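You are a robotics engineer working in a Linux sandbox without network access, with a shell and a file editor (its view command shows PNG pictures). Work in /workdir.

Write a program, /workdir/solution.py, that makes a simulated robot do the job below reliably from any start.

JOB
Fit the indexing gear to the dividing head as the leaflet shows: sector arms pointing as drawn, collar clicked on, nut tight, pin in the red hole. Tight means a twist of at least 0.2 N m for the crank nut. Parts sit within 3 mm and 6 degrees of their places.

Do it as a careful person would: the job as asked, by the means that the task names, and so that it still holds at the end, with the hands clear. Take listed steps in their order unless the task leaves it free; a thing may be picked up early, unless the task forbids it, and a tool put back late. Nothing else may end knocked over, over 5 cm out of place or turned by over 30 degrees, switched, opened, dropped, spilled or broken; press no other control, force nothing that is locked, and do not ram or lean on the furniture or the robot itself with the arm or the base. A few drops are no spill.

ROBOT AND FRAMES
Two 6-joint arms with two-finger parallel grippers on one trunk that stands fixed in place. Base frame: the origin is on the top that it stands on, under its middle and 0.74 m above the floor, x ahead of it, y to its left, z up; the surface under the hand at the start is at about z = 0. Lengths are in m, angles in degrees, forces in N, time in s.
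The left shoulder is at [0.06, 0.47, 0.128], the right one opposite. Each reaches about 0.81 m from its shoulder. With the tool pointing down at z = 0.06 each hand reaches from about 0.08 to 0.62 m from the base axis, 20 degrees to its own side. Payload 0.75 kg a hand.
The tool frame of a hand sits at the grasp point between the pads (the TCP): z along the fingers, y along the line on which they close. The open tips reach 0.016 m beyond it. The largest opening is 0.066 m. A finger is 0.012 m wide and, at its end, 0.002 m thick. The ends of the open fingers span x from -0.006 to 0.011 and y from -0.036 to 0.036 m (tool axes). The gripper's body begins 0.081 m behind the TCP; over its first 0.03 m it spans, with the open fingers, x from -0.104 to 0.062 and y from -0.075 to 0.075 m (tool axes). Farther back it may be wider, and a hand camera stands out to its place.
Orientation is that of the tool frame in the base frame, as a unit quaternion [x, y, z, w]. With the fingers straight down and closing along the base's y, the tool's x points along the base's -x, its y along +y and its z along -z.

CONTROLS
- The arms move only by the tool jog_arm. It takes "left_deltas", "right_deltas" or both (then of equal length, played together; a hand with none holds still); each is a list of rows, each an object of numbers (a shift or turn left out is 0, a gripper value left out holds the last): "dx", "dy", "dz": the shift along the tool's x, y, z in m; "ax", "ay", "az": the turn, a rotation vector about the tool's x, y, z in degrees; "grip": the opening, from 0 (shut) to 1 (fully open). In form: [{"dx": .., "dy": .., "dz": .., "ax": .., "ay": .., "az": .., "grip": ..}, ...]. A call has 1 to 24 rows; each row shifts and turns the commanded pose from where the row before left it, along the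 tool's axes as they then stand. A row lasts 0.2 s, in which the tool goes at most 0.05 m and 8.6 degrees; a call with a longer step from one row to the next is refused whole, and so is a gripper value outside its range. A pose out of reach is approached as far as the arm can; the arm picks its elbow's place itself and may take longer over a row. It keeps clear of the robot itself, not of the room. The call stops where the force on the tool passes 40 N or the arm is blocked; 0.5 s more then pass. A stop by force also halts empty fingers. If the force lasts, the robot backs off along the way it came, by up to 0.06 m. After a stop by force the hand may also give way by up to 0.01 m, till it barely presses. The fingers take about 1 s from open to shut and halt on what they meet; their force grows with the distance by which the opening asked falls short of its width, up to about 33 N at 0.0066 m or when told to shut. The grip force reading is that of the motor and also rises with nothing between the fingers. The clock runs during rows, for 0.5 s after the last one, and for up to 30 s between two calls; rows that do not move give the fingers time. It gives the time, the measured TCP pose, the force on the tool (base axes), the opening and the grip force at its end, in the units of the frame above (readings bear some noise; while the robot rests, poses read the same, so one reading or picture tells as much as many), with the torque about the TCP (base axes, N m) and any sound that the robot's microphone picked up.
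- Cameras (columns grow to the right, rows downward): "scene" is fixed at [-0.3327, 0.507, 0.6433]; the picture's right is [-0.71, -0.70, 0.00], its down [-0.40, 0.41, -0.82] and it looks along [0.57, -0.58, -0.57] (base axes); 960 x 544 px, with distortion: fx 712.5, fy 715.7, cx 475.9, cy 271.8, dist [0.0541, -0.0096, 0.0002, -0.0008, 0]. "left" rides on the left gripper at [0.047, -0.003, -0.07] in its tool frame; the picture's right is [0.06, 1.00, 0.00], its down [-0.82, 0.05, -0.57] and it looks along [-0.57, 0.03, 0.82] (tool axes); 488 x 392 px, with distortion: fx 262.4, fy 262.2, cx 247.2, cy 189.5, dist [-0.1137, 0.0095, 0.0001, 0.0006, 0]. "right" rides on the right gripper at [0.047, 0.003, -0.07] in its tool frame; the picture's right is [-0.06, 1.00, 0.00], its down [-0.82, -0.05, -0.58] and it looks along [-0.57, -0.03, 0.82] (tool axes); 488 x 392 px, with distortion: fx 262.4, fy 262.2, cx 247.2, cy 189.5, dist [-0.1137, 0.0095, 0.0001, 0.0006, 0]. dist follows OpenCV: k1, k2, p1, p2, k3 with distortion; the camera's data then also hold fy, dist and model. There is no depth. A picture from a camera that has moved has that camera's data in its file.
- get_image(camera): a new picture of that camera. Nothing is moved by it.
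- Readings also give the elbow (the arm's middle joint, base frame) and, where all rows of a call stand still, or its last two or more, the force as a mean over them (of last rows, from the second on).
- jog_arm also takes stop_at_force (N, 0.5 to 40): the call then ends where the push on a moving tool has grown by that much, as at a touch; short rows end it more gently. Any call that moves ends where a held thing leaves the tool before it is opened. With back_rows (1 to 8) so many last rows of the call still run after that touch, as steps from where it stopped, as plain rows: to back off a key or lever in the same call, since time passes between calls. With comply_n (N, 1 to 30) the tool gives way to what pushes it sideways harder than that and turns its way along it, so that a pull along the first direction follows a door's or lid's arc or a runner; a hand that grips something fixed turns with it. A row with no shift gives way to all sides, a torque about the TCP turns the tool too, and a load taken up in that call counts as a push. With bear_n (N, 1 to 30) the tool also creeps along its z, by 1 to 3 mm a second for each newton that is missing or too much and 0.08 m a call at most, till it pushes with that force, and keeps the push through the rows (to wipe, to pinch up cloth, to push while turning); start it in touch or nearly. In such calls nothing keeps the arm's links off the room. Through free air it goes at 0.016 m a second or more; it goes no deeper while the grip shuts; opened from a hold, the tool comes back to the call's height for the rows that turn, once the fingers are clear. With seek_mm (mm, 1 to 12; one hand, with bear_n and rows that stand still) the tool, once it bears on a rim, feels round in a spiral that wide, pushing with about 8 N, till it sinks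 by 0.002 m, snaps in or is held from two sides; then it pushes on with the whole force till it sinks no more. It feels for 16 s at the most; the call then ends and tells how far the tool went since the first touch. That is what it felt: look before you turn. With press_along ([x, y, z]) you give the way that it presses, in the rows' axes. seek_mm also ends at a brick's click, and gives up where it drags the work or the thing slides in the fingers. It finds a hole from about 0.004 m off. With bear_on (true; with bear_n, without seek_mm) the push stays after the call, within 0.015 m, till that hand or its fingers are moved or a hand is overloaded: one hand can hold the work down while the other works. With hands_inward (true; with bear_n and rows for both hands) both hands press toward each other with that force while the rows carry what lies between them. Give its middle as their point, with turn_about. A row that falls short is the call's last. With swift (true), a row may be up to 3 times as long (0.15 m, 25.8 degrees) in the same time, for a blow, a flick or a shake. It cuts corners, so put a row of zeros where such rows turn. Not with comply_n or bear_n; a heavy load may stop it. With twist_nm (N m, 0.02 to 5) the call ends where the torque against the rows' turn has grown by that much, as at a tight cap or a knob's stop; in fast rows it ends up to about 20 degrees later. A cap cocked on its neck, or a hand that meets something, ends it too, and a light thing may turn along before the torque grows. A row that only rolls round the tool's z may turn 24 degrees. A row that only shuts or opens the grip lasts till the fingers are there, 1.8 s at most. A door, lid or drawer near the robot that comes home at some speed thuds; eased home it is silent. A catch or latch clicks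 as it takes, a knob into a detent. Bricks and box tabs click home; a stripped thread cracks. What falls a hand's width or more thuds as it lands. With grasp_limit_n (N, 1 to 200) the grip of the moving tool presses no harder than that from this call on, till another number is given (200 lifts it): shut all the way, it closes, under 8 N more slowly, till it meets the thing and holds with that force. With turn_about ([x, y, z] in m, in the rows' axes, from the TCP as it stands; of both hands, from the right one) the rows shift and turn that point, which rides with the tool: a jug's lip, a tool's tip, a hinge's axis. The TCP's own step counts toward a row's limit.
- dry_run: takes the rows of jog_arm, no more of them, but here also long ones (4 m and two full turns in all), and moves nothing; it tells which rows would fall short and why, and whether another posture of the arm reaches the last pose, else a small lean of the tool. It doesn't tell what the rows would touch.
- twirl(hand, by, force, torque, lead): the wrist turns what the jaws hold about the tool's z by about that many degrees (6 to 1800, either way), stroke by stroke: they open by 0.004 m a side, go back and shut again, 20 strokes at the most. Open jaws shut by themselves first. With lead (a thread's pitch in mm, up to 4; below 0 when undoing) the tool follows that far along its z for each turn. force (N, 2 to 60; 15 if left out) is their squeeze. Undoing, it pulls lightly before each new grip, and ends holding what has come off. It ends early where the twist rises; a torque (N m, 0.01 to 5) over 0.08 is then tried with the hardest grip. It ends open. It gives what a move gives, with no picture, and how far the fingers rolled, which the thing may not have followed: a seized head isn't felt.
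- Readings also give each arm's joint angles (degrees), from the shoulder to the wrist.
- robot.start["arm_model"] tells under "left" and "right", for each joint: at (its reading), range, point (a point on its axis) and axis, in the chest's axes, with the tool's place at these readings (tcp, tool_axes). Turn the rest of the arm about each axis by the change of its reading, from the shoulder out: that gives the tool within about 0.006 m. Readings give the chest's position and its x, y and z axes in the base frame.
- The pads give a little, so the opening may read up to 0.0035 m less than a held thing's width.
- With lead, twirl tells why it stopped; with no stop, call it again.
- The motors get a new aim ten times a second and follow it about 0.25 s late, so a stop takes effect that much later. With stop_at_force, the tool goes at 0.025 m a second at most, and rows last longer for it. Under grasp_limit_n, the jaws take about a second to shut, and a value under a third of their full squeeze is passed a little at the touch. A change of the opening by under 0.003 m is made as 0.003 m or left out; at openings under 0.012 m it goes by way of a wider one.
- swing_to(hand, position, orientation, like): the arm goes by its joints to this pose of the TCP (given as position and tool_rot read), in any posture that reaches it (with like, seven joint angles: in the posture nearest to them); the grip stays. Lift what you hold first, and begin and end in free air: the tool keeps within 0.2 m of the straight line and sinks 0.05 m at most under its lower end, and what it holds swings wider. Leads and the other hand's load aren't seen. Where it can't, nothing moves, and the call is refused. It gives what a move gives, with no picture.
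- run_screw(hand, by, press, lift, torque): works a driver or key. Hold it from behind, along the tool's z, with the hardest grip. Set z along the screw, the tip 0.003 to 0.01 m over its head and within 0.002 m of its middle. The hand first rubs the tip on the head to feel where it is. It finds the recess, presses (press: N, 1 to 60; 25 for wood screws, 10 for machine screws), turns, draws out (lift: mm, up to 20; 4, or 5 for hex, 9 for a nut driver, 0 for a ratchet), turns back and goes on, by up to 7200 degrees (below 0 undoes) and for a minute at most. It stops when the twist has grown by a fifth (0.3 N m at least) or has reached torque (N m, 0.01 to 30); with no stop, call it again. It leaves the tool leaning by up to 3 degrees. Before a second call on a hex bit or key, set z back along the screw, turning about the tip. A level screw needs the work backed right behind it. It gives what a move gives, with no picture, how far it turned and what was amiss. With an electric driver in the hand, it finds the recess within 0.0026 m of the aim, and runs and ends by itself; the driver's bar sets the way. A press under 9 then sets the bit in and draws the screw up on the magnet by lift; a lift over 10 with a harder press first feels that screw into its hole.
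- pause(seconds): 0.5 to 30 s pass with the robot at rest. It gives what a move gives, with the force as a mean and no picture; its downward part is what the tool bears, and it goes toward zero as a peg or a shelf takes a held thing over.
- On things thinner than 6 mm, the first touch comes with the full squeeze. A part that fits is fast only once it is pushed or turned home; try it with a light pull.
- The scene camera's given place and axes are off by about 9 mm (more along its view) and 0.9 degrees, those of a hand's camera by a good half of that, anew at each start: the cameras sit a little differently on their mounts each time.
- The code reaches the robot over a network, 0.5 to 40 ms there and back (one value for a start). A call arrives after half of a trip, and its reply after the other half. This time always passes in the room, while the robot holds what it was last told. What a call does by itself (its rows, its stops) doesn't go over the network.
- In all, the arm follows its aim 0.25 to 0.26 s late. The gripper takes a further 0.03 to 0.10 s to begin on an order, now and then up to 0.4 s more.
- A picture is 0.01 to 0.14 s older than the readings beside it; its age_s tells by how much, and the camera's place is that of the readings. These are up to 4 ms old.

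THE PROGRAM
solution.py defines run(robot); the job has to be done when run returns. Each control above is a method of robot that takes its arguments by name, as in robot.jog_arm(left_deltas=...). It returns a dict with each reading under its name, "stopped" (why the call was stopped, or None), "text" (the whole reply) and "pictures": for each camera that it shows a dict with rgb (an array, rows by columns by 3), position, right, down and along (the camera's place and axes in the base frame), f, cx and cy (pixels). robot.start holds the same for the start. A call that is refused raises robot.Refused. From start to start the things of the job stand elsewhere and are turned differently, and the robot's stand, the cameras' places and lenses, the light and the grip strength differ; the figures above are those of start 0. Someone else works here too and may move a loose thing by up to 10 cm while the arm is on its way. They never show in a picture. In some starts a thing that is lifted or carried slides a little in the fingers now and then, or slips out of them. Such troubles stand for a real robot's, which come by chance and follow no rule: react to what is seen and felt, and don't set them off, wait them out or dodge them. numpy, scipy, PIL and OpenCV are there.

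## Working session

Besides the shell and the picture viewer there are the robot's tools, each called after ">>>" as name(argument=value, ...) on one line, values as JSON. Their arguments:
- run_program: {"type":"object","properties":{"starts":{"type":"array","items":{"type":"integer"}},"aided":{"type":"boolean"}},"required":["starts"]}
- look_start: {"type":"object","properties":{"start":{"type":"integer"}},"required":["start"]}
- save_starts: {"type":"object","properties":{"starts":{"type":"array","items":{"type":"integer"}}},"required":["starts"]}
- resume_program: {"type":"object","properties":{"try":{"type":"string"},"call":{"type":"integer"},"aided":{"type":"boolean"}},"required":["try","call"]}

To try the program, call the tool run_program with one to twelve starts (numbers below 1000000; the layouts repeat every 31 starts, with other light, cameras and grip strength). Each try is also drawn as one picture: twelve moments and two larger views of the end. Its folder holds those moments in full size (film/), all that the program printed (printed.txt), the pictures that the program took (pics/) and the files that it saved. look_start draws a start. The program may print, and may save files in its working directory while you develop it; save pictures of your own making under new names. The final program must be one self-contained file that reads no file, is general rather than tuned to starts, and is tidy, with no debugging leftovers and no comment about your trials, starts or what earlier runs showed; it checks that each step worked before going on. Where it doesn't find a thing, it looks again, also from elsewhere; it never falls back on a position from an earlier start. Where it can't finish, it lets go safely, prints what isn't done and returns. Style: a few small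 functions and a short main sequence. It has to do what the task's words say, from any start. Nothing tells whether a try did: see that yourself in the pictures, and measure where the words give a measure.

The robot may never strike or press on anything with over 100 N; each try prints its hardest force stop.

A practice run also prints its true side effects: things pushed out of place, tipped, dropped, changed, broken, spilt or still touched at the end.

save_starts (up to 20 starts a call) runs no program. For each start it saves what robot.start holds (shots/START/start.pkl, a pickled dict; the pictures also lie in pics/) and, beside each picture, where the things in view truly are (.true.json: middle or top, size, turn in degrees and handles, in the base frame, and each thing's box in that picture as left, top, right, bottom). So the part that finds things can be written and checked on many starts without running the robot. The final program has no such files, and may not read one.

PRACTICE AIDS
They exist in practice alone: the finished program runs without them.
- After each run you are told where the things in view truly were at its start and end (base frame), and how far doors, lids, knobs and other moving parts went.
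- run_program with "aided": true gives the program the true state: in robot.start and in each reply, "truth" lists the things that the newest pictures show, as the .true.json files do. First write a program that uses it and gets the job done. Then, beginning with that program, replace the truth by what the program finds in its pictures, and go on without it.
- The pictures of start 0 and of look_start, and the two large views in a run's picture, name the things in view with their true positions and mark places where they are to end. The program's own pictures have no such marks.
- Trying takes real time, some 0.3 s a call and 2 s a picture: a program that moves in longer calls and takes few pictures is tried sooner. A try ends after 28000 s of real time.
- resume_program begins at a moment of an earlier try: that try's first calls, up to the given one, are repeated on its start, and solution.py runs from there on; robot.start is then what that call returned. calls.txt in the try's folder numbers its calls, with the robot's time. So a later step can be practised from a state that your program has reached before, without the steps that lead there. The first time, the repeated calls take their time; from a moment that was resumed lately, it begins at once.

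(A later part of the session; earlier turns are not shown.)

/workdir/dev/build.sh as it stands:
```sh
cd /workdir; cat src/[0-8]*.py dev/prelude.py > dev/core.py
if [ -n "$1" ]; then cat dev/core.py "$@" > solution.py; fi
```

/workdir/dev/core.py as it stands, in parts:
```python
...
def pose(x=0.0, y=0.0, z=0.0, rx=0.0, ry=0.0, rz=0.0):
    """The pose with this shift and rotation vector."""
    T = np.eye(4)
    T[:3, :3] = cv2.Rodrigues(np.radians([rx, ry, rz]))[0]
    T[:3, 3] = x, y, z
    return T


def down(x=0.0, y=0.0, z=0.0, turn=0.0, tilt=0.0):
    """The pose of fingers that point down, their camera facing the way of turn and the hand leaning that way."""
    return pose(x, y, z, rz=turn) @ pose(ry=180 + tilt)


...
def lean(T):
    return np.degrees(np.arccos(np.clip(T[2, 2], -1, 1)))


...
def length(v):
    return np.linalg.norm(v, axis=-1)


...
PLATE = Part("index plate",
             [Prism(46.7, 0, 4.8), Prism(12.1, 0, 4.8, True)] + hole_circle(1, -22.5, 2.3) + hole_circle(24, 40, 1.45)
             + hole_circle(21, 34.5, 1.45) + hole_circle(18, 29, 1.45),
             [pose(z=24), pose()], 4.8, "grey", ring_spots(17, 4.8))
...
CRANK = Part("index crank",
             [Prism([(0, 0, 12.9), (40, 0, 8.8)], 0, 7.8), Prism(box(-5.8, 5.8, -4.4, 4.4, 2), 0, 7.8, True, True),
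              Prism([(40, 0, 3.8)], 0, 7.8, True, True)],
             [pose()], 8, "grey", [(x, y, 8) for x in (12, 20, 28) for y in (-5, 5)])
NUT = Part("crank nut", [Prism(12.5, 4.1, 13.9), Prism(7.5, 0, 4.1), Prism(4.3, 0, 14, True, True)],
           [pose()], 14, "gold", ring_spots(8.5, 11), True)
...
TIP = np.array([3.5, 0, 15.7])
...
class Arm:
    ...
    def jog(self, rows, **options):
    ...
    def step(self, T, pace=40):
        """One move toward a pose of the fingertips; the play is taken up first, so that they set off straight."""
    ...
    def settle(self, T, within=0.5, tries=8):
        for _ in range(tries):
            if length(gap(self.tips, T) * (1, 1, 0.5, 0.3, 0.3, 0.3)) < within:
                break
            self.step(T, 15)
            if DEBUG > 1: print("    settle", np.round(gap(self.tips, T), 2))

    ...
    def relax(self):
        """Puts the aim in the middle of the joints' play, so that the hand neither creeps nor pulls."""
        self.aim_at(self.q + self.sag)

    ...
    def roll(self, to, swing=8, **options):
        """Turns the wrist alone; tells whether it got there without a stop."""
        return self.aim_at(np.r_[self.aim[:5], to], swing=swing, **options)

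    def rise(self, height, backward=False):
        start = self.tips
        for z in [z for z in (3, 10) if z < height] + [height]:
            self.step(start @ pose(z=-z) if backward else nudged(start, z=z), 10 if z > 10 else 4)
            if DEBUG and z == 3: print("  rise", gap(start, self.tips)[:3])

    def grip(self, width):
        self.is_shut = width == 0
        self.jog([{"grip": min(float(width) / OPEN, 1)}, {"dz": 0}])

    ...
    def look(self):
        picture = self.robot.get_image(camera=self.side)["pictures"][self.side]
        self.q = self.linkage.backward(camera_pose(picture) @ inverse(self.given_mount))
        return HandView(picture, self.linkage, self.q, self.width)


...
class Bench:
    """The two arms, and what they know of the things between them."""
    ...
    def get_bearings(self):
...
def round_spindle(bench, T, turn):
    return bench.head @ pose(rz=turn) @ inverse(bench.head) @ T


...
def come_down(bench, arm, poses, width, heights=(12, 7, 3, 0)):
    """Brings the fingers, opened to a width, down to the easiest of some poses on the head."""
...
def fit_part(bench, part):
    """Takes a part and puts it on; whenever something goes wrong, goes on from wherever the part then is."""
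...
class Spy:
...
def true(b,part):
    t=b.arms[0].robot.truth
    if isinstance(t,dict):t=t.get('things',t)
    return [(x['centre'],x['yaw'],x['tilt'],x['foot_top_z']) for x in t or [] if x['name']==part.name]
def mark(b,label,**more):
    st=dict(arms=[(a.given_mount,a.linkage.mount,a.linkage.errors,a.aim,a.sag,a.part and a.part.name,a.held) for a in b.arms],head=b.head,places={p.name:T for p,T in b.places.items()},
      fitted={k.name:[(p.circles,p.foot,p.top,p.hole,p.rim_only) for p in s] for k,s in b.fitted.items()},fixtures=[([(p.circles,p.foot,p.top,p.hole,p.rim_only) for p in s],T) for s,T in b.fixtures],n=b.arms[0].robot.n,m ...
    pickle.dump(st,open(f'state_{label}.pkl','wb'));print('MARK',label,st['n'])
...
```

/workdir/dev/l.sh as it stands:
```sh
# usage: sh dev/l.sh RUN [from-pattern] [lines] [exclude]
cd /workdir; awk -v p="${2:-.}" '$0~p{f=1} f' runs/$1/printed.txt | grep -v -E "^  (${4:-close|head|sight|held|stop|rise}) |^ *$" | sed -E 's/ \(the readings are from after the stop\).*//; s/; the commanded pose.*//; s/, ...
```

View /workdir/runs/051_start63/film.png

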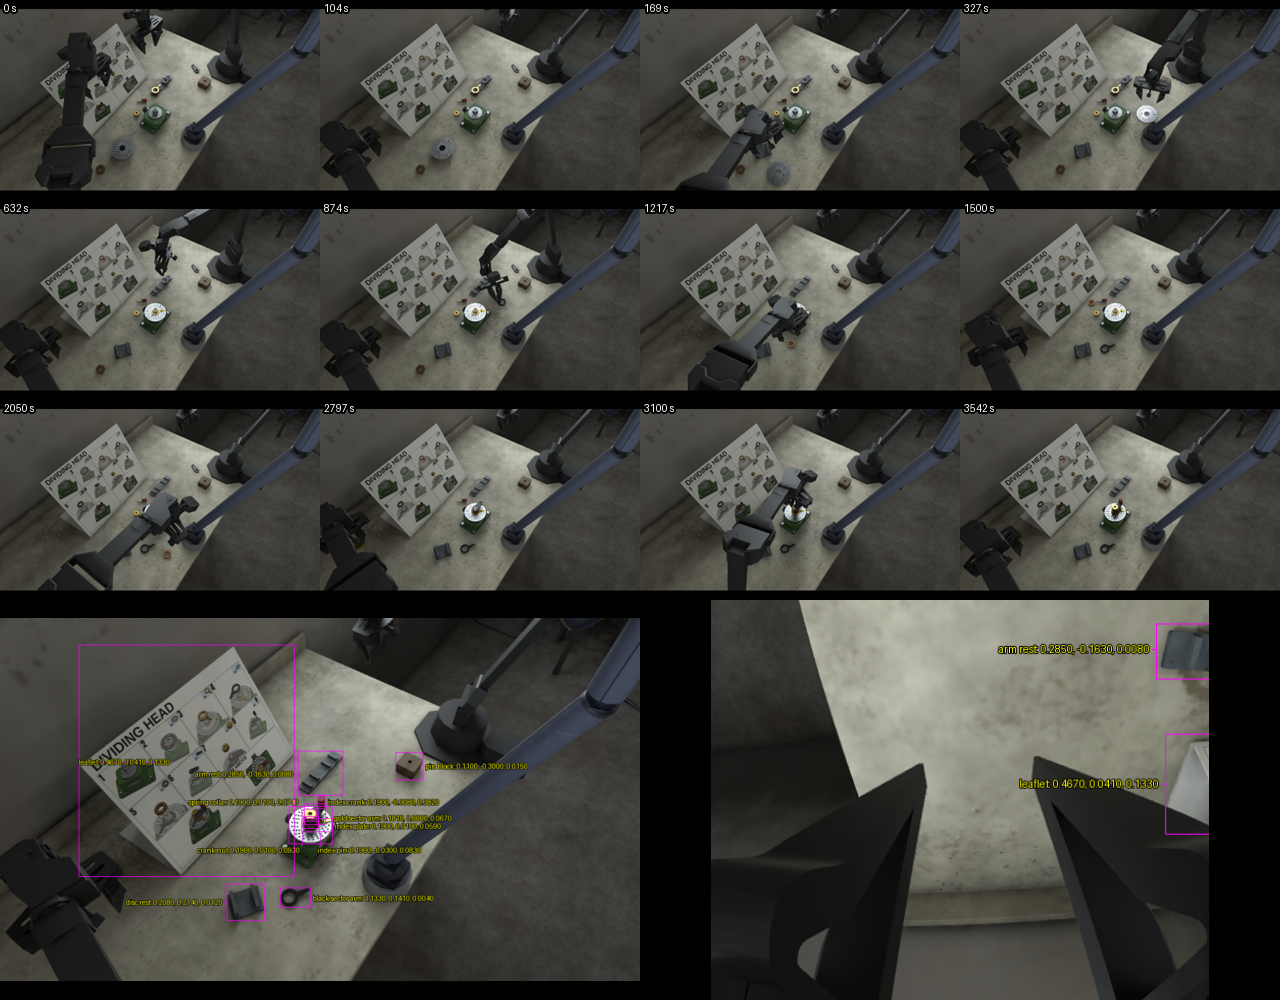

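```bash
cd /workdir; W=250 sh dev/l.sh 051_start67 "MARK 5" 80 | cut -c1-250; tail -1 runs/051_start67/printed.txt
```

```text
MARK 5 936
take crank nut left True [-62.8 -16.9 152.2 -1.4 45.3 -42.1] 0 15.6
DROP crank nut [160. 180.] 53
 [956 jog_arm] heard: thud
dropped
 found crank nut [128,129] ([93,199,-4],-3,15) [([0.164,0.179,0.13],126,53,[0.111,0.148])]
 found crank nut [130,131] ([92,199,-4],-15,11) [([0.164,0.179,0.13],126,53,[0.111,0.148])]
take crank nut left False [-118.1 9.4 144. 62.9 58.9 -131.9] 51 14.9
 lay down [ 47.8 119. 12.1] 86 44 [-115.3 17.5 124.2 51.9 59.5 64.3]
 found crank nut [135,136] ([81,115,-4],-12,3) [([0.056,0.117,0.016],-115,90,[-0.001,0.034])]
 found crank nut [137,138] ([80,116,-4],-6,3) [([0.056,0.117,0.016],-115,90,[-0.001,0.034])]
take crank nut left False [-111.9 14.1 135.5 76. 51. -123.5] 51 14.9
 lay down [ 77.3 120.1 12.2] 86 44 [-109.6 10.9 135.5 68. 46.1 66.5]
 found crank nut [142,143] ([77,118,13],-49,90) [([0.082,0.113,0.013],49,90,[-0.005,0.031])]
 found crank nut [144,145] ([77,118,13],-55,90) [([0.082,0.113,0.013],49,90,[-0.005,0.031])]
take crank nut left False [-78.9 21.2 104.2 -14.2 71.8 153. ] 20 13.0
 lay down [ 21.7 120. 3.4] 27 43 [-72.9 21.3 117.2 -47.4 65.5 -39.4]
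 found crank nut [149,150] ([22,122,-0],-1,0) [([0.022,0.122,0.007],-64,0,[0,0.014])]
 found crank nut [151,152] ([22,122,0],-2,0) [([0.022,0.122,0.007],-64,0,[0,0.014])]
take crank nut left True [-95. 11.7 117.5 -1.4 51.5 -43. ] 0 15.2
 peek 157 [1.2,0.2,8.2,0.1,-0.4,60] [([0.19,0.01,0.1],-88,0,[0.093,0.107])]
 inspect crank nut [158,159] [0.1,-0.2,7.6,-1.6,-1,0] 0.85   cra(190,-8,82|-89,2)  nut(190,10,100|-88,0)
 [1327 jog_arm] stopped in row 15 (left hand): the torque grew by the amount asked
 seat 130 -0.15
 seat 22 0.27
 [1346 jog_arm] stopped in row 4 (left hand): the torque grew by the amount asked
 twist [-0.31,0.21,0.25,0.21,0.22] 1.8 89.7
 inspect crank nut [160,161] [0.1,-0.1,0.4,-0.9,-1.1,0] 0.82   cra(189,-8,82|-93,0)  nut(190,10,93|34,0)
 inspect gold [162,163] [-0.1,-0,0,0,-0,0.3] 0.62   cra(189,-8,82|-93,0)  nut(190,10,93|34,0)
 inspect black [164,165] [-0,0,0,0,0,-0] 0   cra(189,-8,82|-93,0)  nut(190,10,93|34,0)
Not done: the black does not seem to point as it should.
 inspect index crank [166,167] [-0,0,-0,0,-0,-2.9] 0.86   cra(189,-8,82|-93,0)  nut(190,10,93|34,0)
MARK 6 1380
take index pin right True [ 95.4 5.6 133.3 13.2 66.9 -162.5] 28 26.9
DROP index pin [ 44. -216.] 40
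 [1404 jog_arm] heard: thud
dropped
 found index pin [171] ([59,-294,7],99,90) [([0.058,-0.279,0.008],10,90,[-0.001,0.017])]
 found index pin [172,173] ([59,-294,7],102,90) [([0.058,-0.279,0.008],10,90,[-0.001,0.017])]
take index pin right False [104.5 -11. 148.9 -12.4 50.3 -1. ] 13 3.0
 lay down [ 20. -150. 7.5] 90 14 [104.4 2.7 132.8 -15.6 36.1 -75.7]
take index pin right True [ 81.2 13.1 122. 30.4 59.3 -130.6] 27 21.5
 peck 0 21 [-0.5 -0.8 20.4]
 peck 1 21 [ 0.1 0.4 21.1]
 peck 2 21 [-0.4 -0.7 13.1]
 peck 0 4.5 [ 0.3 -0.2 3.1]
 peck 1 4.5 [ 1.7 -0. 3.8]
 peek 181 [-0,1.2,4.3,-0.3,-0.2,-105.8] [([0.192,-0.03,0.087],-16,1,[0.061,0.114])]
 inspect index pin [182,183] [-0.8,1.4,0.8,-0.1,0,-0] 0.85   cra(191,-8,82|-87,0) pin(192,-30,84|-20,2)  nut(190,10,93|36,0)
 inspect gold [184,185] [-0.1,-0.1,-0,-0,0,-0.1] 0.7   cra(191,-8,82|-87,0) pin(192,-30,84|-20,2)  nut(190,10,93|36,0)
 inspect black [186,187] [-0,0,0,0,-0,0] 0   cra(191,-8,82|-87,0) pin(192,-30,84|-20,2)  nut(190,10,93|36,0)
Not done: the black does not seem to point as it should.
MARK 7 1534
 come down 4.0 1
OK width 40 t0 -0.14 (twist,nut turned) [(0.12,0.0),(0.1,-1.0),(0.14,-1.0),(0.13,-2.0),(0.18,-3.0)]
OK width 40 t0 -0.14 (twist, nut turned) [(0.12, 0.0), (0.1, -1.0), (0.14, -1.0), (0.13, -2.0), (0.18, -3.0)]
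```

```bash
cd /workdir && grep -H "twist \[" runs/04[3-8]*/printed.txt runs/05*/printed.txt | sed 's/runs.//; s/.printed.txt//' | head -70
```

```text
043_start0:   twist [-0.12, 0.29, 0.33, 0.37, 0.35] 2.0 89.2
043_start12:   twist [-0.18, 0.36, 0.31, 0.35, 0.29] 1.7 89.3
043_start14:   twist [-0.22, 0.3, 0.32, 0.16, 0.34] 2.1 89.4
043_start24:   twist [-0.07, 0.28, 0.28, 0.34, 0.36] 2.0 90.0
043_start25:   twist [-0.04, 0.27, 0.25, 0.3, 0.26] 1.4 87.9
043_start27:   twist [-0.18, 0.33, 0.29, 0.29, 0.22] 1.8 89.3
043_start28:   twist [0.04, 0.41, 0.35, 0.14, 0.26] 1.6 89.9
043_start7:   twist [-0.21, 0.21, 0.24, 0.23, 0.31] 1.9 91.9
046_start30:   twist [-0.1, 0.37, 0.36, 0.41, 0.44] 2.1 89.0
046_start33:   twist [-0.11, 0.26, 0.22, 0.21, 0.27] 2.0 90.0
046_start36:   twist [-0.08, 0.32, 0.32, 0.41, 0.4] 2.3 88.9
046_start37:   twist [-0.19, 0.31, 0.25, 0.31, 0.3] 2.0 91.0
046_start41:   twist [-0.04, 0.36, 0.33, 0.32, 0.28] 1.6 89.1
046_start43:   twist [-0.25, 0.31, 0.37, 0.33, 0.27] 2.3 88.0
046_start47:   twist [-0.14, 0.27, 0.33, 0.27, 0.33] 1.7 88.8
046_start49:   twist [-0.06, 0.33, 0.34, 0.31, 0.31] 2.1 88.2
048_start39:   twist [-0.21, 0.3, 0.35, 0.33, 0.33] 2.0 88.6
048_start40:   twist [-0.21, 0.16, 0.22, 0.24, 0.22] 1.7 89.7
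048_start44:   twist [-0.12, 0.31, 0.23, 0.27, 0.24] 1.7 89.7
048_start46:   twist [-0.09, 0.19, 0.27, 0.22, 0.22] 1.4 87.7
048_start50:   twist [-0.06, 0.29, 0.28, 0.27, 0.17] 1.1 89.0
048_start52:   twist [-0.27, 0.25, 0.33, 0.31, 0.29] 2.5 89.0
048_start54:   twist [-0.15, 0.3, 0.31, 0.27, 0.24] 1.9 88.1
048_start61:   twist [-0.03, 0.31, 0.39, 0.32, 0.23] 1.2 88.6
048_start80:   twist [-0.07, 0.33, 0.31, 0.33, 0.29] 1.4 88.8
050_start60:   twist [-0.27, 0.24, 0.3, 0.2, 0.27] 2.3 91.1
051_start58:   twist [-0.19, 0.31, 0.3, 0.21, 0.23] 1.8 91.0
051_start63:   twist [-0.11, 0.25, 0.28, 0.18, 0.22] 1.6 89.6
051_start67:   twist [-0.31, 0.21, 0.25, 0.21, 0.22] 1.8 89.7
```

```bash
cd /workdir && sed -n '1338,1352p' runs/051_start67/calls.txt | cut -c1-260; cat dev/res.sh; grep -n "class Spy" -A28 dev/*.py | grep -v core.py | cut -c1-220 | head -70; grep -n "def true" -A8 dev/*.py | grep -v core.py | cut -c1-260
```

```text
1338 2549.8 s jog_arm
1339 2553.1 s jog_arm
1340 2554.2 s jog_arm
1341 2555.4 s jog_arm
1342 2556.5 s jog_arm
1343 2557.6 s jog_arm
1344 2558.5 s jog_arm
1345 2559.6 s jog_arm
1346 2561.1 s jog_arm
1347 2562.0 s jog_arm
1348 2562.9 s jog_arm
1349 2563.8 s jog_arm
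1350 2564.8 s jog_arm
1351 2565.9 s jog_arm
1352 2567.2 s jog_arm
# usage: sh dev/res.sh 014_start0 label main...
cd /workdir; r=$1; l=$2; shift; shift
python3 -c "
import pickle
d=open('runs/$r/state_$l.pkl','rb').read();print('STATE=',d)
import sys;print('call',pickle.loads(d)['n'],file=sys.stderr)" > /tmp/state.py
sh dev/build.sh /tmp/state.py "$@"
--
dev/prelude.py:17:class Spy:
dev/prelude.py-18-    def __init__(s,r): s.r=r;s.start=r.start;s.Refused=r.Refused;s.n=0;s.truth=None
dev/prelude.py-19-    def __getattr__(s,k):
dev/prelude.py-20-        def f(**kw):
dev/prelude.py-21-            o=getattr(s.r,k)(**kw);s.n+=1
dev/prelude.py-22-            if o.get('truth'): s.truth=o['truth']
dev/prelude.py-23-            if k!='get_image' and extra(o): print('   [%d %s]'%(s.n,k),extra(o)[:400])
dev/prelude.py-24-            return o
dev/prelude.py-25-        return f
dev/prelude.py-26-def sh(T): return np.round(gap(pose(),T),1).tolist()
dev/prelude.py-27-def true(b,part):
dev/prelude.py-28-    t=b.arms[0].robot.truth
dev/prelude.py-29-    if isinstance(t,dict):t=t.get('things',t)
dev/prelude.py-30-    return [(x['centre'],x['yaw'],x['tilt'],x['foot_top_z']) for x in t or [] if x['name']==part.name]
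dev/prelude.py-31-def mark(b,label,**more):
dev/prelude.py-32-    st=dict(arms=[(a.given_mount,a.linkage.mount,a.linkage.errors,a.aim,a.sag,a.part and a.part.name,a.held) for a in b.arms],head=b.head,places={p.name:T for p,T in b.places.items()},
dev/prelude.py-33-      fitted={k.name:[(p.circles,p.foot,p.top,p.hole,p.rim_only) for p in s] for k,s in b.fitted.items()},fixtures=[([(p.circles,p.foot,p.top,p.hole,p.rim_only) for p in s],T) for s,T in b.fixtures],n=b
dev/prelude.py-34-    pickle.dump(st,open(f'state_{label}.pkl','wb'));print('MARK',label,st['n'])
dev/prelude.py-35-def restore(robot):
dev/prelude.py-36-    st=pickle.loads(STATE);robot.n=st['n']
dev/prelude.py-37-    robot.start=dict(robot.pause(seconds=0.5));robot.start['pictures']={h:dict(position=[0,0,0],right=[1,0,0],down=[0,1,0],along=[0,0,1]) for h in('left','right')}
dev/prelude.py-38-    b=Bench(robot)
dev/prelude.py-39-    for a,s in zip(b.arms,st['arms']): a.given_mount,a.linkage.mount,a.linkage.errors,a.aim,a.sag,n,a.held=s;a.part={p.name:p for p in PARTS}.get(n)
dev/prelude.py-40-    b.head=st['head'];b.places={p:st['places'][p.name] for p in PARTS if p.name in st['places']};b.fitted={k:[Prism(*p) for p in st['fitted'][k.name]] for k in (HEAD,*PARTS) if k.name in st['fitted']} i
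dev/prelude.py-41-    b.askew={p:st['askew'][p.name] for p in PARTS if p.name in st.get('askew',{})}
dev/prelude.py-42-    b.leaflet=b.fixtures[5][1]
dev/prelude.py-43-    for a in b.arms: a.is_shut=a.part is not None
dev/prelude.py-44-    b.busy=b.arms[st.get('busy',0)]
dev/prelude.py-45-    b.spots=st.get('spots',np.array([(x,y) for x in(170,230) for y in(-150,130)]))
--
dev/prelude.py:27:def true(b,part):
dev/prelude.py-28-    t=b.arms[0].robot.truth
dev/prelude.py-29-    if isinstance(t,dict):t=t.get('things',t)
dev/prelude.py-30-    return [(x['centre'],x['yaw'],x['tilt'],x['foot_top_z']) for x in t or [] if x['name']==part.name]
dev/prelude.py-31-def mark(b,label,**more):
dev/prelude.py-32-    st=dict(arms=[(a.given_mount,a.linkage.mount,a.linkage.errors,a.aim,a.sag,a.part and a.part.name,a.held) for a in b.arms],head=b.head,places={p.name:T for p,T in b.places.items()},
dev/prelude.py-33-      fitted={k.name:[(p.circles,p.foot,p.top,p.hole,p.rim_only) for p in s] for k,s in b.fitted.items()},fixtures=[([(p.circles,p.foot,p.top,p.hole,p.rim_only) for p in s],T) for s,T in b.fixtures],n=b.arms[0].robot.n,more=more,busy=b.arms.i
dev/prelude.py-34-    pickle.dump(st,open(f'state_{label}.pkl','wb'));print('MARK',label,st['n'])
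dev/prelude.py-35-def restore(robot):
```

```bash
cd /workdir && cat > dev/nutexp.py <<'E'
def mean_twist(a):
    t=[]
    for k in range(4):
        a.jog([{"dz":0}]);t.append(a.twist)
    return round(float(np.mean(t)),2)
def yaws(b,a):
    a.look();return true(b,NUT)[0][1],true(b,CRANK)[0][1]
def sweep(b,a,label,steps,look=True):
    q0=a.q[5];out=[]
    for s in steps:
        a.roll(a.aim[5]+s);t=mean_twist(a)
        out.append(f"{t:.2f}/{a.aim[5]-a.q[5]:.1f}/{a.q[5]-q0:.1f}"+("/%d,%d"%yaws(b,a) if look else ""))
    print('EXP',label,' '.join(out))
def at_nut(b,a,z=89.5):
    goal=come_down(b,a,[down(0,0,z,t)@pose(TIP[0]) for t in (0,180)],40,(24,16,8,3,0));a.settle(goal,0.9,4);a.relax()
def run(robot):
    b=Bench(Spy(robot));b.get_bearings();mark(b,'surveyed');end='OK'
    try:
        for k,p in enumerate((PLATE,CRANK,NUT)):
            fit_part(b,p);mark(b,str(k+1),done=k+1)
        a=b.busy
        at_nut(b,a);print('EXP start',yaws(b,a))
        sweep(b,a,'free',[1]*4+[-1]*4,False);a.relax()
        a.grip(0);print('EXP gripped',mean_twist(a),yaws(b,a))
        sweep(b,a,'loosen',[-.8]*10)
        a.relax();a.grip(40);a.relax();a.grip(0)
        sweep(b,a,'tighten',[.8]*20)
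        a.relax();a.grip(40);a.rise(45)
        print('EXP before crank',yaws(b,a))
        start=come_down(b,a,[down(40,0,82,t) for t in (0,180)],30);a.grip(0)
        for turn in (3,6,9,12,0,-6,-12,0):
            a.step(round_spindle(b,start,turn),3);print('EXP crank',turn,yaws(b,a))
        a.grip(30);a.rise(45)
        at_nut(b,a);a.grip(0)
        sweep(b,a,'tighten',[.8]*12)
        a.relax();a.grip(40);a.rise(45)
    except Exception as t:
        import traceback;print(traceback.format_exc());end+=repr(t)
    print(' '*3000);print(end)
E
sh dev/build.sh dev/nutexp.py
```

```text
(no output)
```

>>> run_program(starts=[67,40,46], aided=true)

```text
start 67: the program ran to its end; ended at 2872 s after 1541 calls; force stops 0; side effects: dv crank is still touched; picture: runs/052_start67/film.png
truly, at the start (base frame, m): index plate middle [0.292, 0.233, 0.027], turned -68.0 degrees; gold sector arm middle [0.308, -0.167, 0.022], turned -123.0 degrees; black sector arm middle [0.264, -0.234, 0.022], turned -123.0 degrees; index crank middle [0.199, 0.139, 0.004], turned -108.0 degrees; index pin middle [0.001, -0.29, 0.008], turned 164.0 degrees; spring collar middle [0.052, 0.191, 0.004], turned -13.0 degrees; crank nut middle [0.136, 0.308, 0.007], turned 136.0 degrees; leaflet middle [0.471, -0.006, 0.133], turned -90.0 degrees; arm rest middle [0.288, -0.198, 0.008], turned -123.0 degrees; disc rest middle [0.292, 0.233, 0.012], turned -103.0 degrees; pin block middle [0.11, -0.3, 0.015], turned -90.0 degrees
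truly, at the end (base frame, m): index plate middle [0.19, 0.01, 0.059], turned -90.0 degrees; gold sector arm middle [0.308, -0.167, 0.022], turned -123.0 degrees; black sector arm middle [0.264, -0.234, 0.022], turned -123.0 degrees; index crank middle [0.19, -0.007, 0.12], turned -90.0 degrees; index pin middle [0.001, -0.29, 0.008], turned 164.0 degrees; spring collar middle [0.052, 0.191, 0.004], turned -13.0 degrees; crank nut middle [0.136, 0.308, 0.007], turned 136.0 degrees; arm rest middle [0.288, -0.198, 0.008], turned -123.0 degrees; leaflet middle [0.471, -0.006, 0.133], turned -90.0 degrees; pin block middle [0.11, -0.3, 0.015], turned -90.0 degrees; disc rest middle [0.292, 0.233, 0.012], turned -103.0 degrees
                                                                                                                                                                                                                                                                                                                                                                                                                                                                                                                                                                                                                                                                                                                                                                                                                                                                                                                                                                                                                                                                                                                                                                                                                                                                                                                                                                                                                                                                                                                                                                                                                                                                                                                               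                                                                                                                                                                                                                                                                                                                                                                                                                                                                                                                                                                                                                                                                                                                                                                                                                   
OKTrouble('the index crank could not be put on')

start 40: the program ran to its end; ended at 2446 s after 1328 calls; force stops 0; side effects: none; picture: runs/052_start40/film.png
truly, at the start (base frame, m): index plate middle [0.212, 0.176, 0.027], turned -24.0 degrees; gold sector arm middle [0.322, -0.207, 0.022], turned -115.0 degrees; black sector arm middle [0.288, -0.28, 0.022], turned -115.0 degrees; index crank middle [0.118, -0.178, 0.004], turned 20.0 degrees; index pin middle [0.083, -0.106, 0.008], turned 101.0 degrees; spring collar middle [0.118, 0.187, 0.004], turned 87.0 degrees; crank nut middle [0.057, 0.09, 0.007], turned 48.0 degrees; leaflet middle [0.406, 0.098, 0.133], turned -90.0 degrees; arm rest middle [0.306, -0.24, 0.008], turned -115.0 degrees; disc rest middle [0.212, 0.176, 0.012], turned -59.0 degrees; pin block middle [0.11, -0.3, 0.015], turned -90.0 degrees
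truly, at the end (base frame, m): index plate middle [0.19, 0.01, 0.059], turned -91.0 degrees; gold sector arm middle [0.322, -0.207, 0.022], turned -115.0 degrees; black sector arm middle [0.288, -0.28, 0.022], turned -115.0 degrees; index crank middle [0.021, 0.172, 0.004], turned -94.0 degrees; index pin middle [0.083, -0.106, 0.008], turned 101.0 degrees; spring collar middle [0.118, 0.187, 0.004], turned 87.0 degrees; crank nut middle [0.057, 0.09, 0.007], turned 48.0 degrees; disc rest middle [0.212, 0.175, 0.012], turned -59.0 degrees; arm rest middle [0.306, -0.24, 0.008], turned -115.0 degrees; pin block middle [0.11, -0.3, 0.015], turned -90.0 degrees; leaflet middle [0.406, 0.098, 0.133], turned -90.0 degrees
                                                                                                                                                                                                                                                                                                                                                                                                                                                                                                                                                                                                                                                                                                                                                                                                                                                                                                                                                                                                                                                                                                                                                                                                                                                                                                                                                                                                                                                                                                                                                                                                                                                                                                                                    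                                                                                                                                                                                                                                                                                                                                                                                                                                                                                                                                                                                                                                                                                                                                                                                                              
OKTrouble('the index crank could not be put on')

start 46: the program ran to its end; ended at 2555 s after 1346 calls; force stops 0; side effects: none; picture: runs/052_start46/film.png
truly, at the start (base frame, m): index plate middle [0.313, 0.132, 0.027], turned -68.0 degrees; gold sector arm middle [0.187, -0.139, 0.022], turned -126.0 degrees; black sector arm middle [0.14, -0.204, 0.022], turned -126.0 degrees; index crank middle [0.37, -0.043, 0.004], turned -23.0 degrees; index pin middle [0.322, -0.163, 0.008], turned 147.0 degrees; spring collar middle [0.12, 0.141, 0.004], turned 61.0 degrees; crank nut middle [-0.001, 0.249, 0.007], turned -93.0 degrees; disc rest middle [0.313, 0.132, 0.012], turned -103.0 degrees; leaflet middle [0.524, 0.049, 0.133], turned -88.0 degrees; arm rest middle [0.165, -0.168, 0.008], turned -126.0 degrees; pin block middle [0.11, -0.3, 0.015], turned -90.0 degrees
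truly, at the end (base frame, m): index plate middle [0.19, 0.01, 0.059], turned -91.0 degrees; gold sector arm middle [0.187, -0.139, 0.022], turned -126.0 degrees; black sector arm middle [0.14, -0.204, 0.022], turned -126.0 degrees; index crank middle [0.189, -0.007, 0.082], turned -91.0 degrees; index pin middle [0.322, -0.163, 0.008], turned 147.0 degrees; spring collar middle [0.12, 0.141, 0.004], turned 61.0 degrees; crank nut middle [-0.001, 0.249, 0.007], turned -93.0 degrees; arm rest middle [0.165, -0.168, 0.008], turned -126.0 degrees; pin block middle [0.11, -0.3, 0.015], turned -90.0 degrees; disc rest middle [0.313, 0.132, 0.012], turned -103.0 degrees; leaflet middle [0.524, 0.049, 0.133], turned -88.0 degrees
                                                                                                                                                                                                                                                                                                                                                                                                                                                                                                                                                                                                                                                                                                                                                                                                                                                                                                                                                                                                                                                                                                                                                                                                                                                                                                                                                                                                                                                                                                                                                                                                                                                                                                                               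                                                                                                                                                                                                                                                                                                                                                                                                                                                                                                                                                                                                                                                                                                                                                                                                                   
OKTrouble('the index crank could not be put on')
```

```bash
cd /workdir && W=200 sh dev/l.sh 052_start46 "MARK 1" 30 "close|sight|held|rise"; W=200 sh dev/l.sh 052_start40 "MARK 1" 16 "close|sight|held|rise"
```

```text
MARK 1 139
take index crank right True [ 58.2 40.6 68.8 -4.6 69.4 -97.8] 0 39.1
 head [-0.3 0.6 -0.9 -0.1 0.1 0.1] 0.95
 peck 0 17 [-0. 0.1 12.3]
 peck 0 7.5 [0.4 0.1 0.8]
 peek 16 [-0.1,0.4,0.8,0.2,0.2,-0] [([0.19,-0.008,0.082],-90,2,[0.077,0.087])]
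 head [ 0.1 -0.1 0.2 -0. 0.2 -0.1] 0.97
 head [ 0.6 -0.4 -0.1 -0.1 0.4 -0. ] 0.93
 inspect index crank [17,18] [-0.4,0.2,1.4,-0.3,5.5,-0.2] 0.83  cra(190,-8,81|-90,6)
 come down 0.5 0
 head [-0.2 -0.3 -0.3 -0.1 0.1 -0.1] 0.97
 head [ 0.4 -0.2 -0.1 -0. 0.3 0. ] 0.92
 inspect index crank [19,20] [-0.4,0.2,1.2,-0.3,5.4,-0.2] 0.83  cra(190,-8,81|-90,6)
 come down 0.5 0
 head [ 0.2 0. 0. -0. 0. 0.1] 0.96
 head [ 0.2 0. 0.1 -0. 0.3 0.1] 0.91
 inspect index crank [21,22] [-0.3,0.2,1.3,0.4,5.6,-0.2] 0.81  cra(190,-8,81|-90,6)
 come down 0.5 0
 head [-0.1 0.2 -0.1 -0. 0.1 0. ] 0.97
 head [ 0.3 -0.1 0.2 -0. 0.3 -0. ] 0.93
 inspect index crank [23,24] [-0.4,0.2,1.2,-0.3,5.3,-0.3] 0.85  cra(190,-8,81|-90,6)
 come down 0.5 0
 head [-0. -0.2 -0.1 0. -0. 0. ] 0.97
 head [-0.2 -0.3 0. 0.1 0.3 0.1] 0.91
 inspect index crank [25,26] [-0.4,0.2,1.3,0,5.5,-0.4] 0.84  cra(190,-8,81|-90,6)
 come down 0.5 0
 head [ 0. 0.3 0.3 0. 0. -0. ] 0.97
 head [ 0.4 -0.1 0.1 0. 0.3 0. ] 0.91
 inspect index crank [27,28] [-0.4,0.1,1.3,-0.6,5.6,-0.2] 0.82  cra(190,-8,81|-90,6)
 come down 0.5 0
MARK 1 109
take index crank right True [ 81.8 1.9 132. 1.4 45.5 -118.7] 0 37.7
 head [-0.2 -0. 0.3 0.1 0.2 -0. ] 0.95
 peck 0 17 [ 0.1 -0.9 9. ]
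 peck 0 7.5 [ 0.4 -0.1 1.9]
 peek 12 [-0.2,0.1,1.5,0,0.1,-0.2] [([0.19,-0.008,0.084],-90,0,[0.08,0.088])]
 head [ 0.1 0.3 -0. 0.1 0.2 -0. ] 0.91
 head [ 0.4 0.4 0.5 -0.1 -0. 0.1] 0.89
 inspect index crank [13,14] [-0.1,0.1,1.1,-0.3,6.2,0.3] 0.8  cra(190,-8,81|-90,6)
 come down 0.5 0
 head [ 0.1 -0.1 0.2 0.1 0.1 0. ] 0.9
 head [ 0.3 0. 0.7 -0.1 -0.1 0.1] 0.89
 inspect index crank [15,16] [-0.1,0.1,1.1,-0.7,6.2,0.1] 0.76  cra(190,-8,81|-90,6)
 come down 0.5 0
 head [-0.2 0.1 -0.1 0.1 0.1 0. ] 0.9
 head [ 0.3 0.1 0.4 -0.1 -0.1 0. ] 0.88
```

```bash
cd /workdir && grep -h "inspect index crank" runs/04[1-8]*/printed.txt runs/05[01]*/printed.txt | grep -o "cra([^)]*)" | sed -E 's/.*,(8[0-9])\|(-?[0-9]+),([0-9]+)\)/\1 tilt \3/' | sort | uniq -c; cat > /tmp/d.py <<'E'
def is_level(off): return length(off[:2, 3]) < 3 and abs(off[2, 3]) < 2 and lean(off) < 8
E
cp /tmp/d.py dev/lvl.py; sh dev/build.sh dev/lvl.py dev/nutexp.py; cat dev/build.sh
```

```text
     34 82 tilt 0
     21 82 tilt 1
      2 82 tilt 178
      2 82 tilt 179
      2 82 tilt 180
     13 82 tilt 2
      1 82 tilt 4
      6 82 tilt 6
      2 82 tilt 7
      1 82 tilt 8
      1 cra(225,-1,65|-106,0)
cd /workdir; cat src/[0-8]*.py dev/prelude.py > dev/core.py
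if [ -n "$1" ]; then cat dev/core.py "$@" > solution.py; fi
```

>>> run_program(starts=[67,40], aided=true)

```text
start 67: the program ran to its end; ended at 890 s after 599 calls; force stops 1, the hardest at 40 N; side effects: dv crank is still touched; picture: runs/053_start67/film.png
truly, at the start (base frame, m): index plate middle [0.292, 0.233, 0.027], turned -68.0 degrees; gold sector arm middle [0.308, -0.167, 0.022], turned -123.0 degrees; black sector arm middle [0.264, -0.234, 0.022], turned -123.0 degrees; index crank middle [0.199, 0.139, 0.004], turned -108.0 degrees; index pin middle [0.001, -0.29, 0.008], turned 164.0 degrees; spring collar middle [0.052, 0.191, 0.004], turned -13.0 degrees; crank nut middle [0.136, 0.308, 0.007], turned 136.0 degrees; leaflet middle [0.471, -0.006, 0.133], turned -90.0 degrees; arm rest middle [0.288, -0.198, 0.008], turned -123.0 degrees; disc rest middle [0.292, 0.233, 0.012], turned -103.0 degrees; pin block middle [0.11, -0.3, 0.015], turned -90.0 degrees
truly, at the end (base frame, m): index plate middle [0.19, 0.01, 0.059], turned -90.0 degrees; gold sector arm middle [0.308, -0.167, 0.022], turned -123.0 degrees; black sector arm middle [0.264, -0.234, 0.022], turned -123.0 degrees; index crank middle [0.189, -0.008, 0.082], turned -92.0 degrees; index pin middle [0.001, -0.29, 0.008], turned 164.0 degrees; spring collar middle [0.052, 0.191, 0.004], turned -13.0 degrees; crank nut middle [0.19, 0.01, 0.093], turned -174.0 degrees; arm rest middle [0.288, -0.198, 0.008], turned -123.0 degrees; leaflet middle [0.471, -0.006, 0.133], turned -90.0 degrees; pin block middle [0.11, -0.3, 0.015], turned -90.0 degrees; disc rest middle [0.292, 0.233, 0.012], turned -103.0 degrees
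                                                                                                                                                                                                                                                                                                                                                                                                                                                                                                                                                                                                                                                                                                                                                                                                                                                                                                                                                                                                                                                                                                                                                                                                                                                                                                                                                                                                                                                                                                                                                                                                                                                                                                                                                                                                                                                                                                                                                                                                                                                                                                                                                                                                                                                                                                                                                                                                                                                                                                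                                                  
OKTrouble('the left arm was stopped on its way')

start 40: the program ran to its end; ended at 859 s after 582 calls; force stops 1, the hardest at 40 N; side effects: dv crank is still touched; picture: runs/053_start40/film.png
truly, at the start (base frame, m): index plate middle [0.212, 0.176, 0.027], turned -24.0 degrees; gold sector arm middle [0.322, -0.207, 0.022], turned -115.0 degrees; black sector arm middle [0.288, -0.28, 0.022], turned -115.0 degrees; index crank middle [0.118, -0.178, 0.004], turned 20.0 degrees; index pin middle [0.083, -0.106, 0.008], turned 101.0 degrees; spring collar middle [0.118, 0.187, 0.004], turned 87.0 degrees; crank nut middle [0.057, 0.09, 0.007], turned 48.0 degrees; leaflet middle [0.406, 0.098, 0.133], turned -90.0 degrees; arm rest middle [0.306, -0.24, 0.008], turned -115.0 degrees; disc rest middle [0.212, 0.176, 0.012], turned -59.0 degrees; pin block middle [0.11, -0.3, 0.015], turned -90.0 degrees
truly, at the end (base frame, m): index plate middle [0.19, 0.01, 0.059], turned -90.0 degrees; gold sector arm middle [0.322, -0.207, 0.022], turned -115.0 degrees; black sector arm middle [0.288, -0.28, 0.022], turned -115.0 degrees; index crank middle [0.19, -0.008, 0.082], turned -89.0 degrees; index pin middle [0.083, -0.106, 0.008], turned 101.0 degrees; spring collar middle [0.118, 0.187, 0.004], turned 87.0 degrees; crank nut middle [0.19, 0.01, 0.093], turned -51.0 degrees; disc rest middle [0.213, 0.175, 0.012], turned -59.0 degrees; leaflet middle [0.406, 0.098, 0.133], turned -90.0 degrees; arm rest middle [0.306, -0.24, 0.008], turned -115.0 degrees; pin block middle [0.11, -0.3, 0.015], turned -90.0 degrees
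                                                                                                                                                                                                                                                                                                                                                                                                                                                                                                                                                                                                                                                                                                                                                                                                                                                                                                                                                                                                                                                                                                                                                                                                                                                                                                                                                                                                                                                                                                                                                                                                                                                                                                                                                                                                                                                                                                                                                                                                                                                                                                                                                                                                                                                                                                                                                                                                                                                                                                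                                                  
OKTrouble('the left arm was stopped on its way')
```

```bash
cd /workdir && cp good_049.py solution.py; for s in 67 40; do grep -E "EXP|twist|seat|stopped|heard" runs/053_start$s/printed.txt | cut -c1-700; echo; done
```

```text
   seat 22 0.31
   [319 jog_arm] stopped in row 3 (left hand): the torque grew by the amount asked; the commanded pose is now the measured one
   twist [-0.12, 0.27, 0.33, 0.39, 0.28] 1.6 91.3
EXP start (-173.0, -93.0)
EXP free 0.01/0.7/1.2 0.02/0.6/2.3 0.06/1.0/2.9 0.02/1.0/3.9 -0.06/0.2/3.7 0.02/0.5/2.4 -0.02/0.6/1.2 -0.03/0.3/0.6
EXP gripped -0.01 (-173.0, -93.0)
EXP loosen -0.08/0.2/-0.1/-172,-93 -0.15/-0.1/-0.6/-172,-93 -0.17/0.0/-1.5/-172,-93 -0.20/-0.1/-2.1/-171,-92 -0.19/-0.2/-2.9/-171,-92 -0.11/0.2/-4.1/-171,-92 -0.13/-0.1/-4.5/-171,-92 -0.10/0.1/-5.5/-170,-92 -0.13/-0.3/-6.0/-170,-92 -0.20/-0.3/-6.8/-170,-92
EXP tighten 0.11/1.1/0.3/-170,-92 0.18/1.4/0.8/-170,-92 0.22/1.4/1.6/-171,-92 0.26/1.4/2.4/-171,-92 0.23/1.5/3.1/-172,-92 0.21/1.4/4.0/-172,-93 0.27/1.4/4.8/-172,-93 0.23/1.6/5.4/-173,-93 0.24/1.8/6.0/-173,-93 0.24/1.3/7.3/-173,-93 0.26/1.7/7.7/-174,-93 0.27/1.9/8.3/-174,-93 0.18/1.4/9.6/-174,-93 0.26/1.9/9.9/-174,-93 0.22/1.1/11.5/-174,-93 0.22/1.7/11.7/-174,-93 0.17/1.1/13.1/-175,-93 0.23/1.3/13.7/-175,-93 0.23/1.4/14.4/-175,-93 0.24/1.5/15.1/-175,-93
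EXP before crank (-175.0, -93.0)
EXP crank 3 (-175.0, -93.0)
EXP crank 6 (-175.0, -93.0)
EXP crank 9 (-175.0, -92.0)
EXP crank 12 (-175.0, -92.0)
EXP crank 0 (-174.0, -92.0)
EXP crank -6 (-174.0, -92.0)
   [599 jog_arm] stopped in row 6 (left hand): the force on the tool passed its limit at 40 N (the readings are from after the stop); the commanded pose is now the measured one
    a.step(round_spindle(b,start,turn),3);print('EXP crank',turn,yaws(b,a))
    raise Trouble(f"the {self.side} arm was stopped on its way")
<run_path>.Trouble: the left arm was stopped on its way
OKTrouble('the left arm was stopped on its way')

   seat 22 0.23
   [301 jog_arm] stopped in row 10 (left hand): the torque grew by the amount asked; the commanded pose is now the measured one
   twist [-0.05, 0.31, 0.34, 0.31, 0.29] 1.9 88.3
EXP start (-50.0, -88.0)
EXP free 0.02/0.8/0.9 0.02/0.9/1.8 0.03/0.8/2.8 0.01/0.9/3.7 -0.02/0.6/3.1 -0.01/0.4/2.3 -0.01/0.6/1.0 -0.04/0.3/0.3
EXP gripped 0.03 (-50.0, -88.0)
EXP loosen -0.09/0.1/-0.1/-50,-88 -0.19/0.3/-1.1/-49,-87 -0.21/0.3/-1.9/-48,-87 -0.20/-0.0/-2.3/-48,-87 -0.18/-0.0/-3.2/-47,-87 -0.19/0.0/-4.0/-47,-87 -0.14/0.3/-5.1/-46,-87 -0.16/0.4/-5.9/-45,-87 -0.15/0.1/-6.5/-44,-87 -0.11/0.4/-7.6/-43,-87
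EXP tighten 0.11/0.9/0.7/-44,-87 0.11/0.9/1.5/-44,-87 0.13/0.9/2.3/-45,-87 0.14/1.1/2.9/-45,-87 0.12/1.2/3.6/-46,-87 0.15/1.2/4.4/-46,-88 0.14/1.2/5.2/-46,-88 0.22/1.2/6.0/-47,-88 0.20/1.5/6.5/-47,-88 0.21/1.3/7.5/-47,-88 0.16/1.1/8.5/-47,-88 0.21/1.6/8.8/-48,-88 0.23/1.7/9.5/-48,-88 0.21/1.5/10.5/-49,-88 0.20/1.6/11.2/-49,-88 0.21/1.7/11.9/-49,-89 0.20/1.5/12.9/-50,-89 0.23/1.5/13.7/-50,-89 0.22/1.6/14.4/-51,-89 0.21/1.6/15.2/-51,-89
EXP before crank (-51.0, -89.0)
EXP crank 3 (-51.0, -89.0)
EXP crank 6 (-51.0, -89.0)
EXP crank 9 (-51.0, -89.0)
EXP crank 12 (-51.0, -89.0)
EXP crank 0 (-51.0, -88.0)
EXP crank -6 (-51.0, -89.0)
   [582 jog_arm] stopped in row 5 (left hand): the force on the tool passed its limit at 40 N (the readings are from after the stop); the commanded pose is now the measured one
    a.step(round_spindle(b,start,turn),3);print('EXP crank',turn,yaws(b,a))
    raise Trouble(f"the {self.side} arm was stopped on its way")
<run_path>.Trouble: the left arm was stopped on its way
OKTrouble('the left arm was stopped on its way')
```

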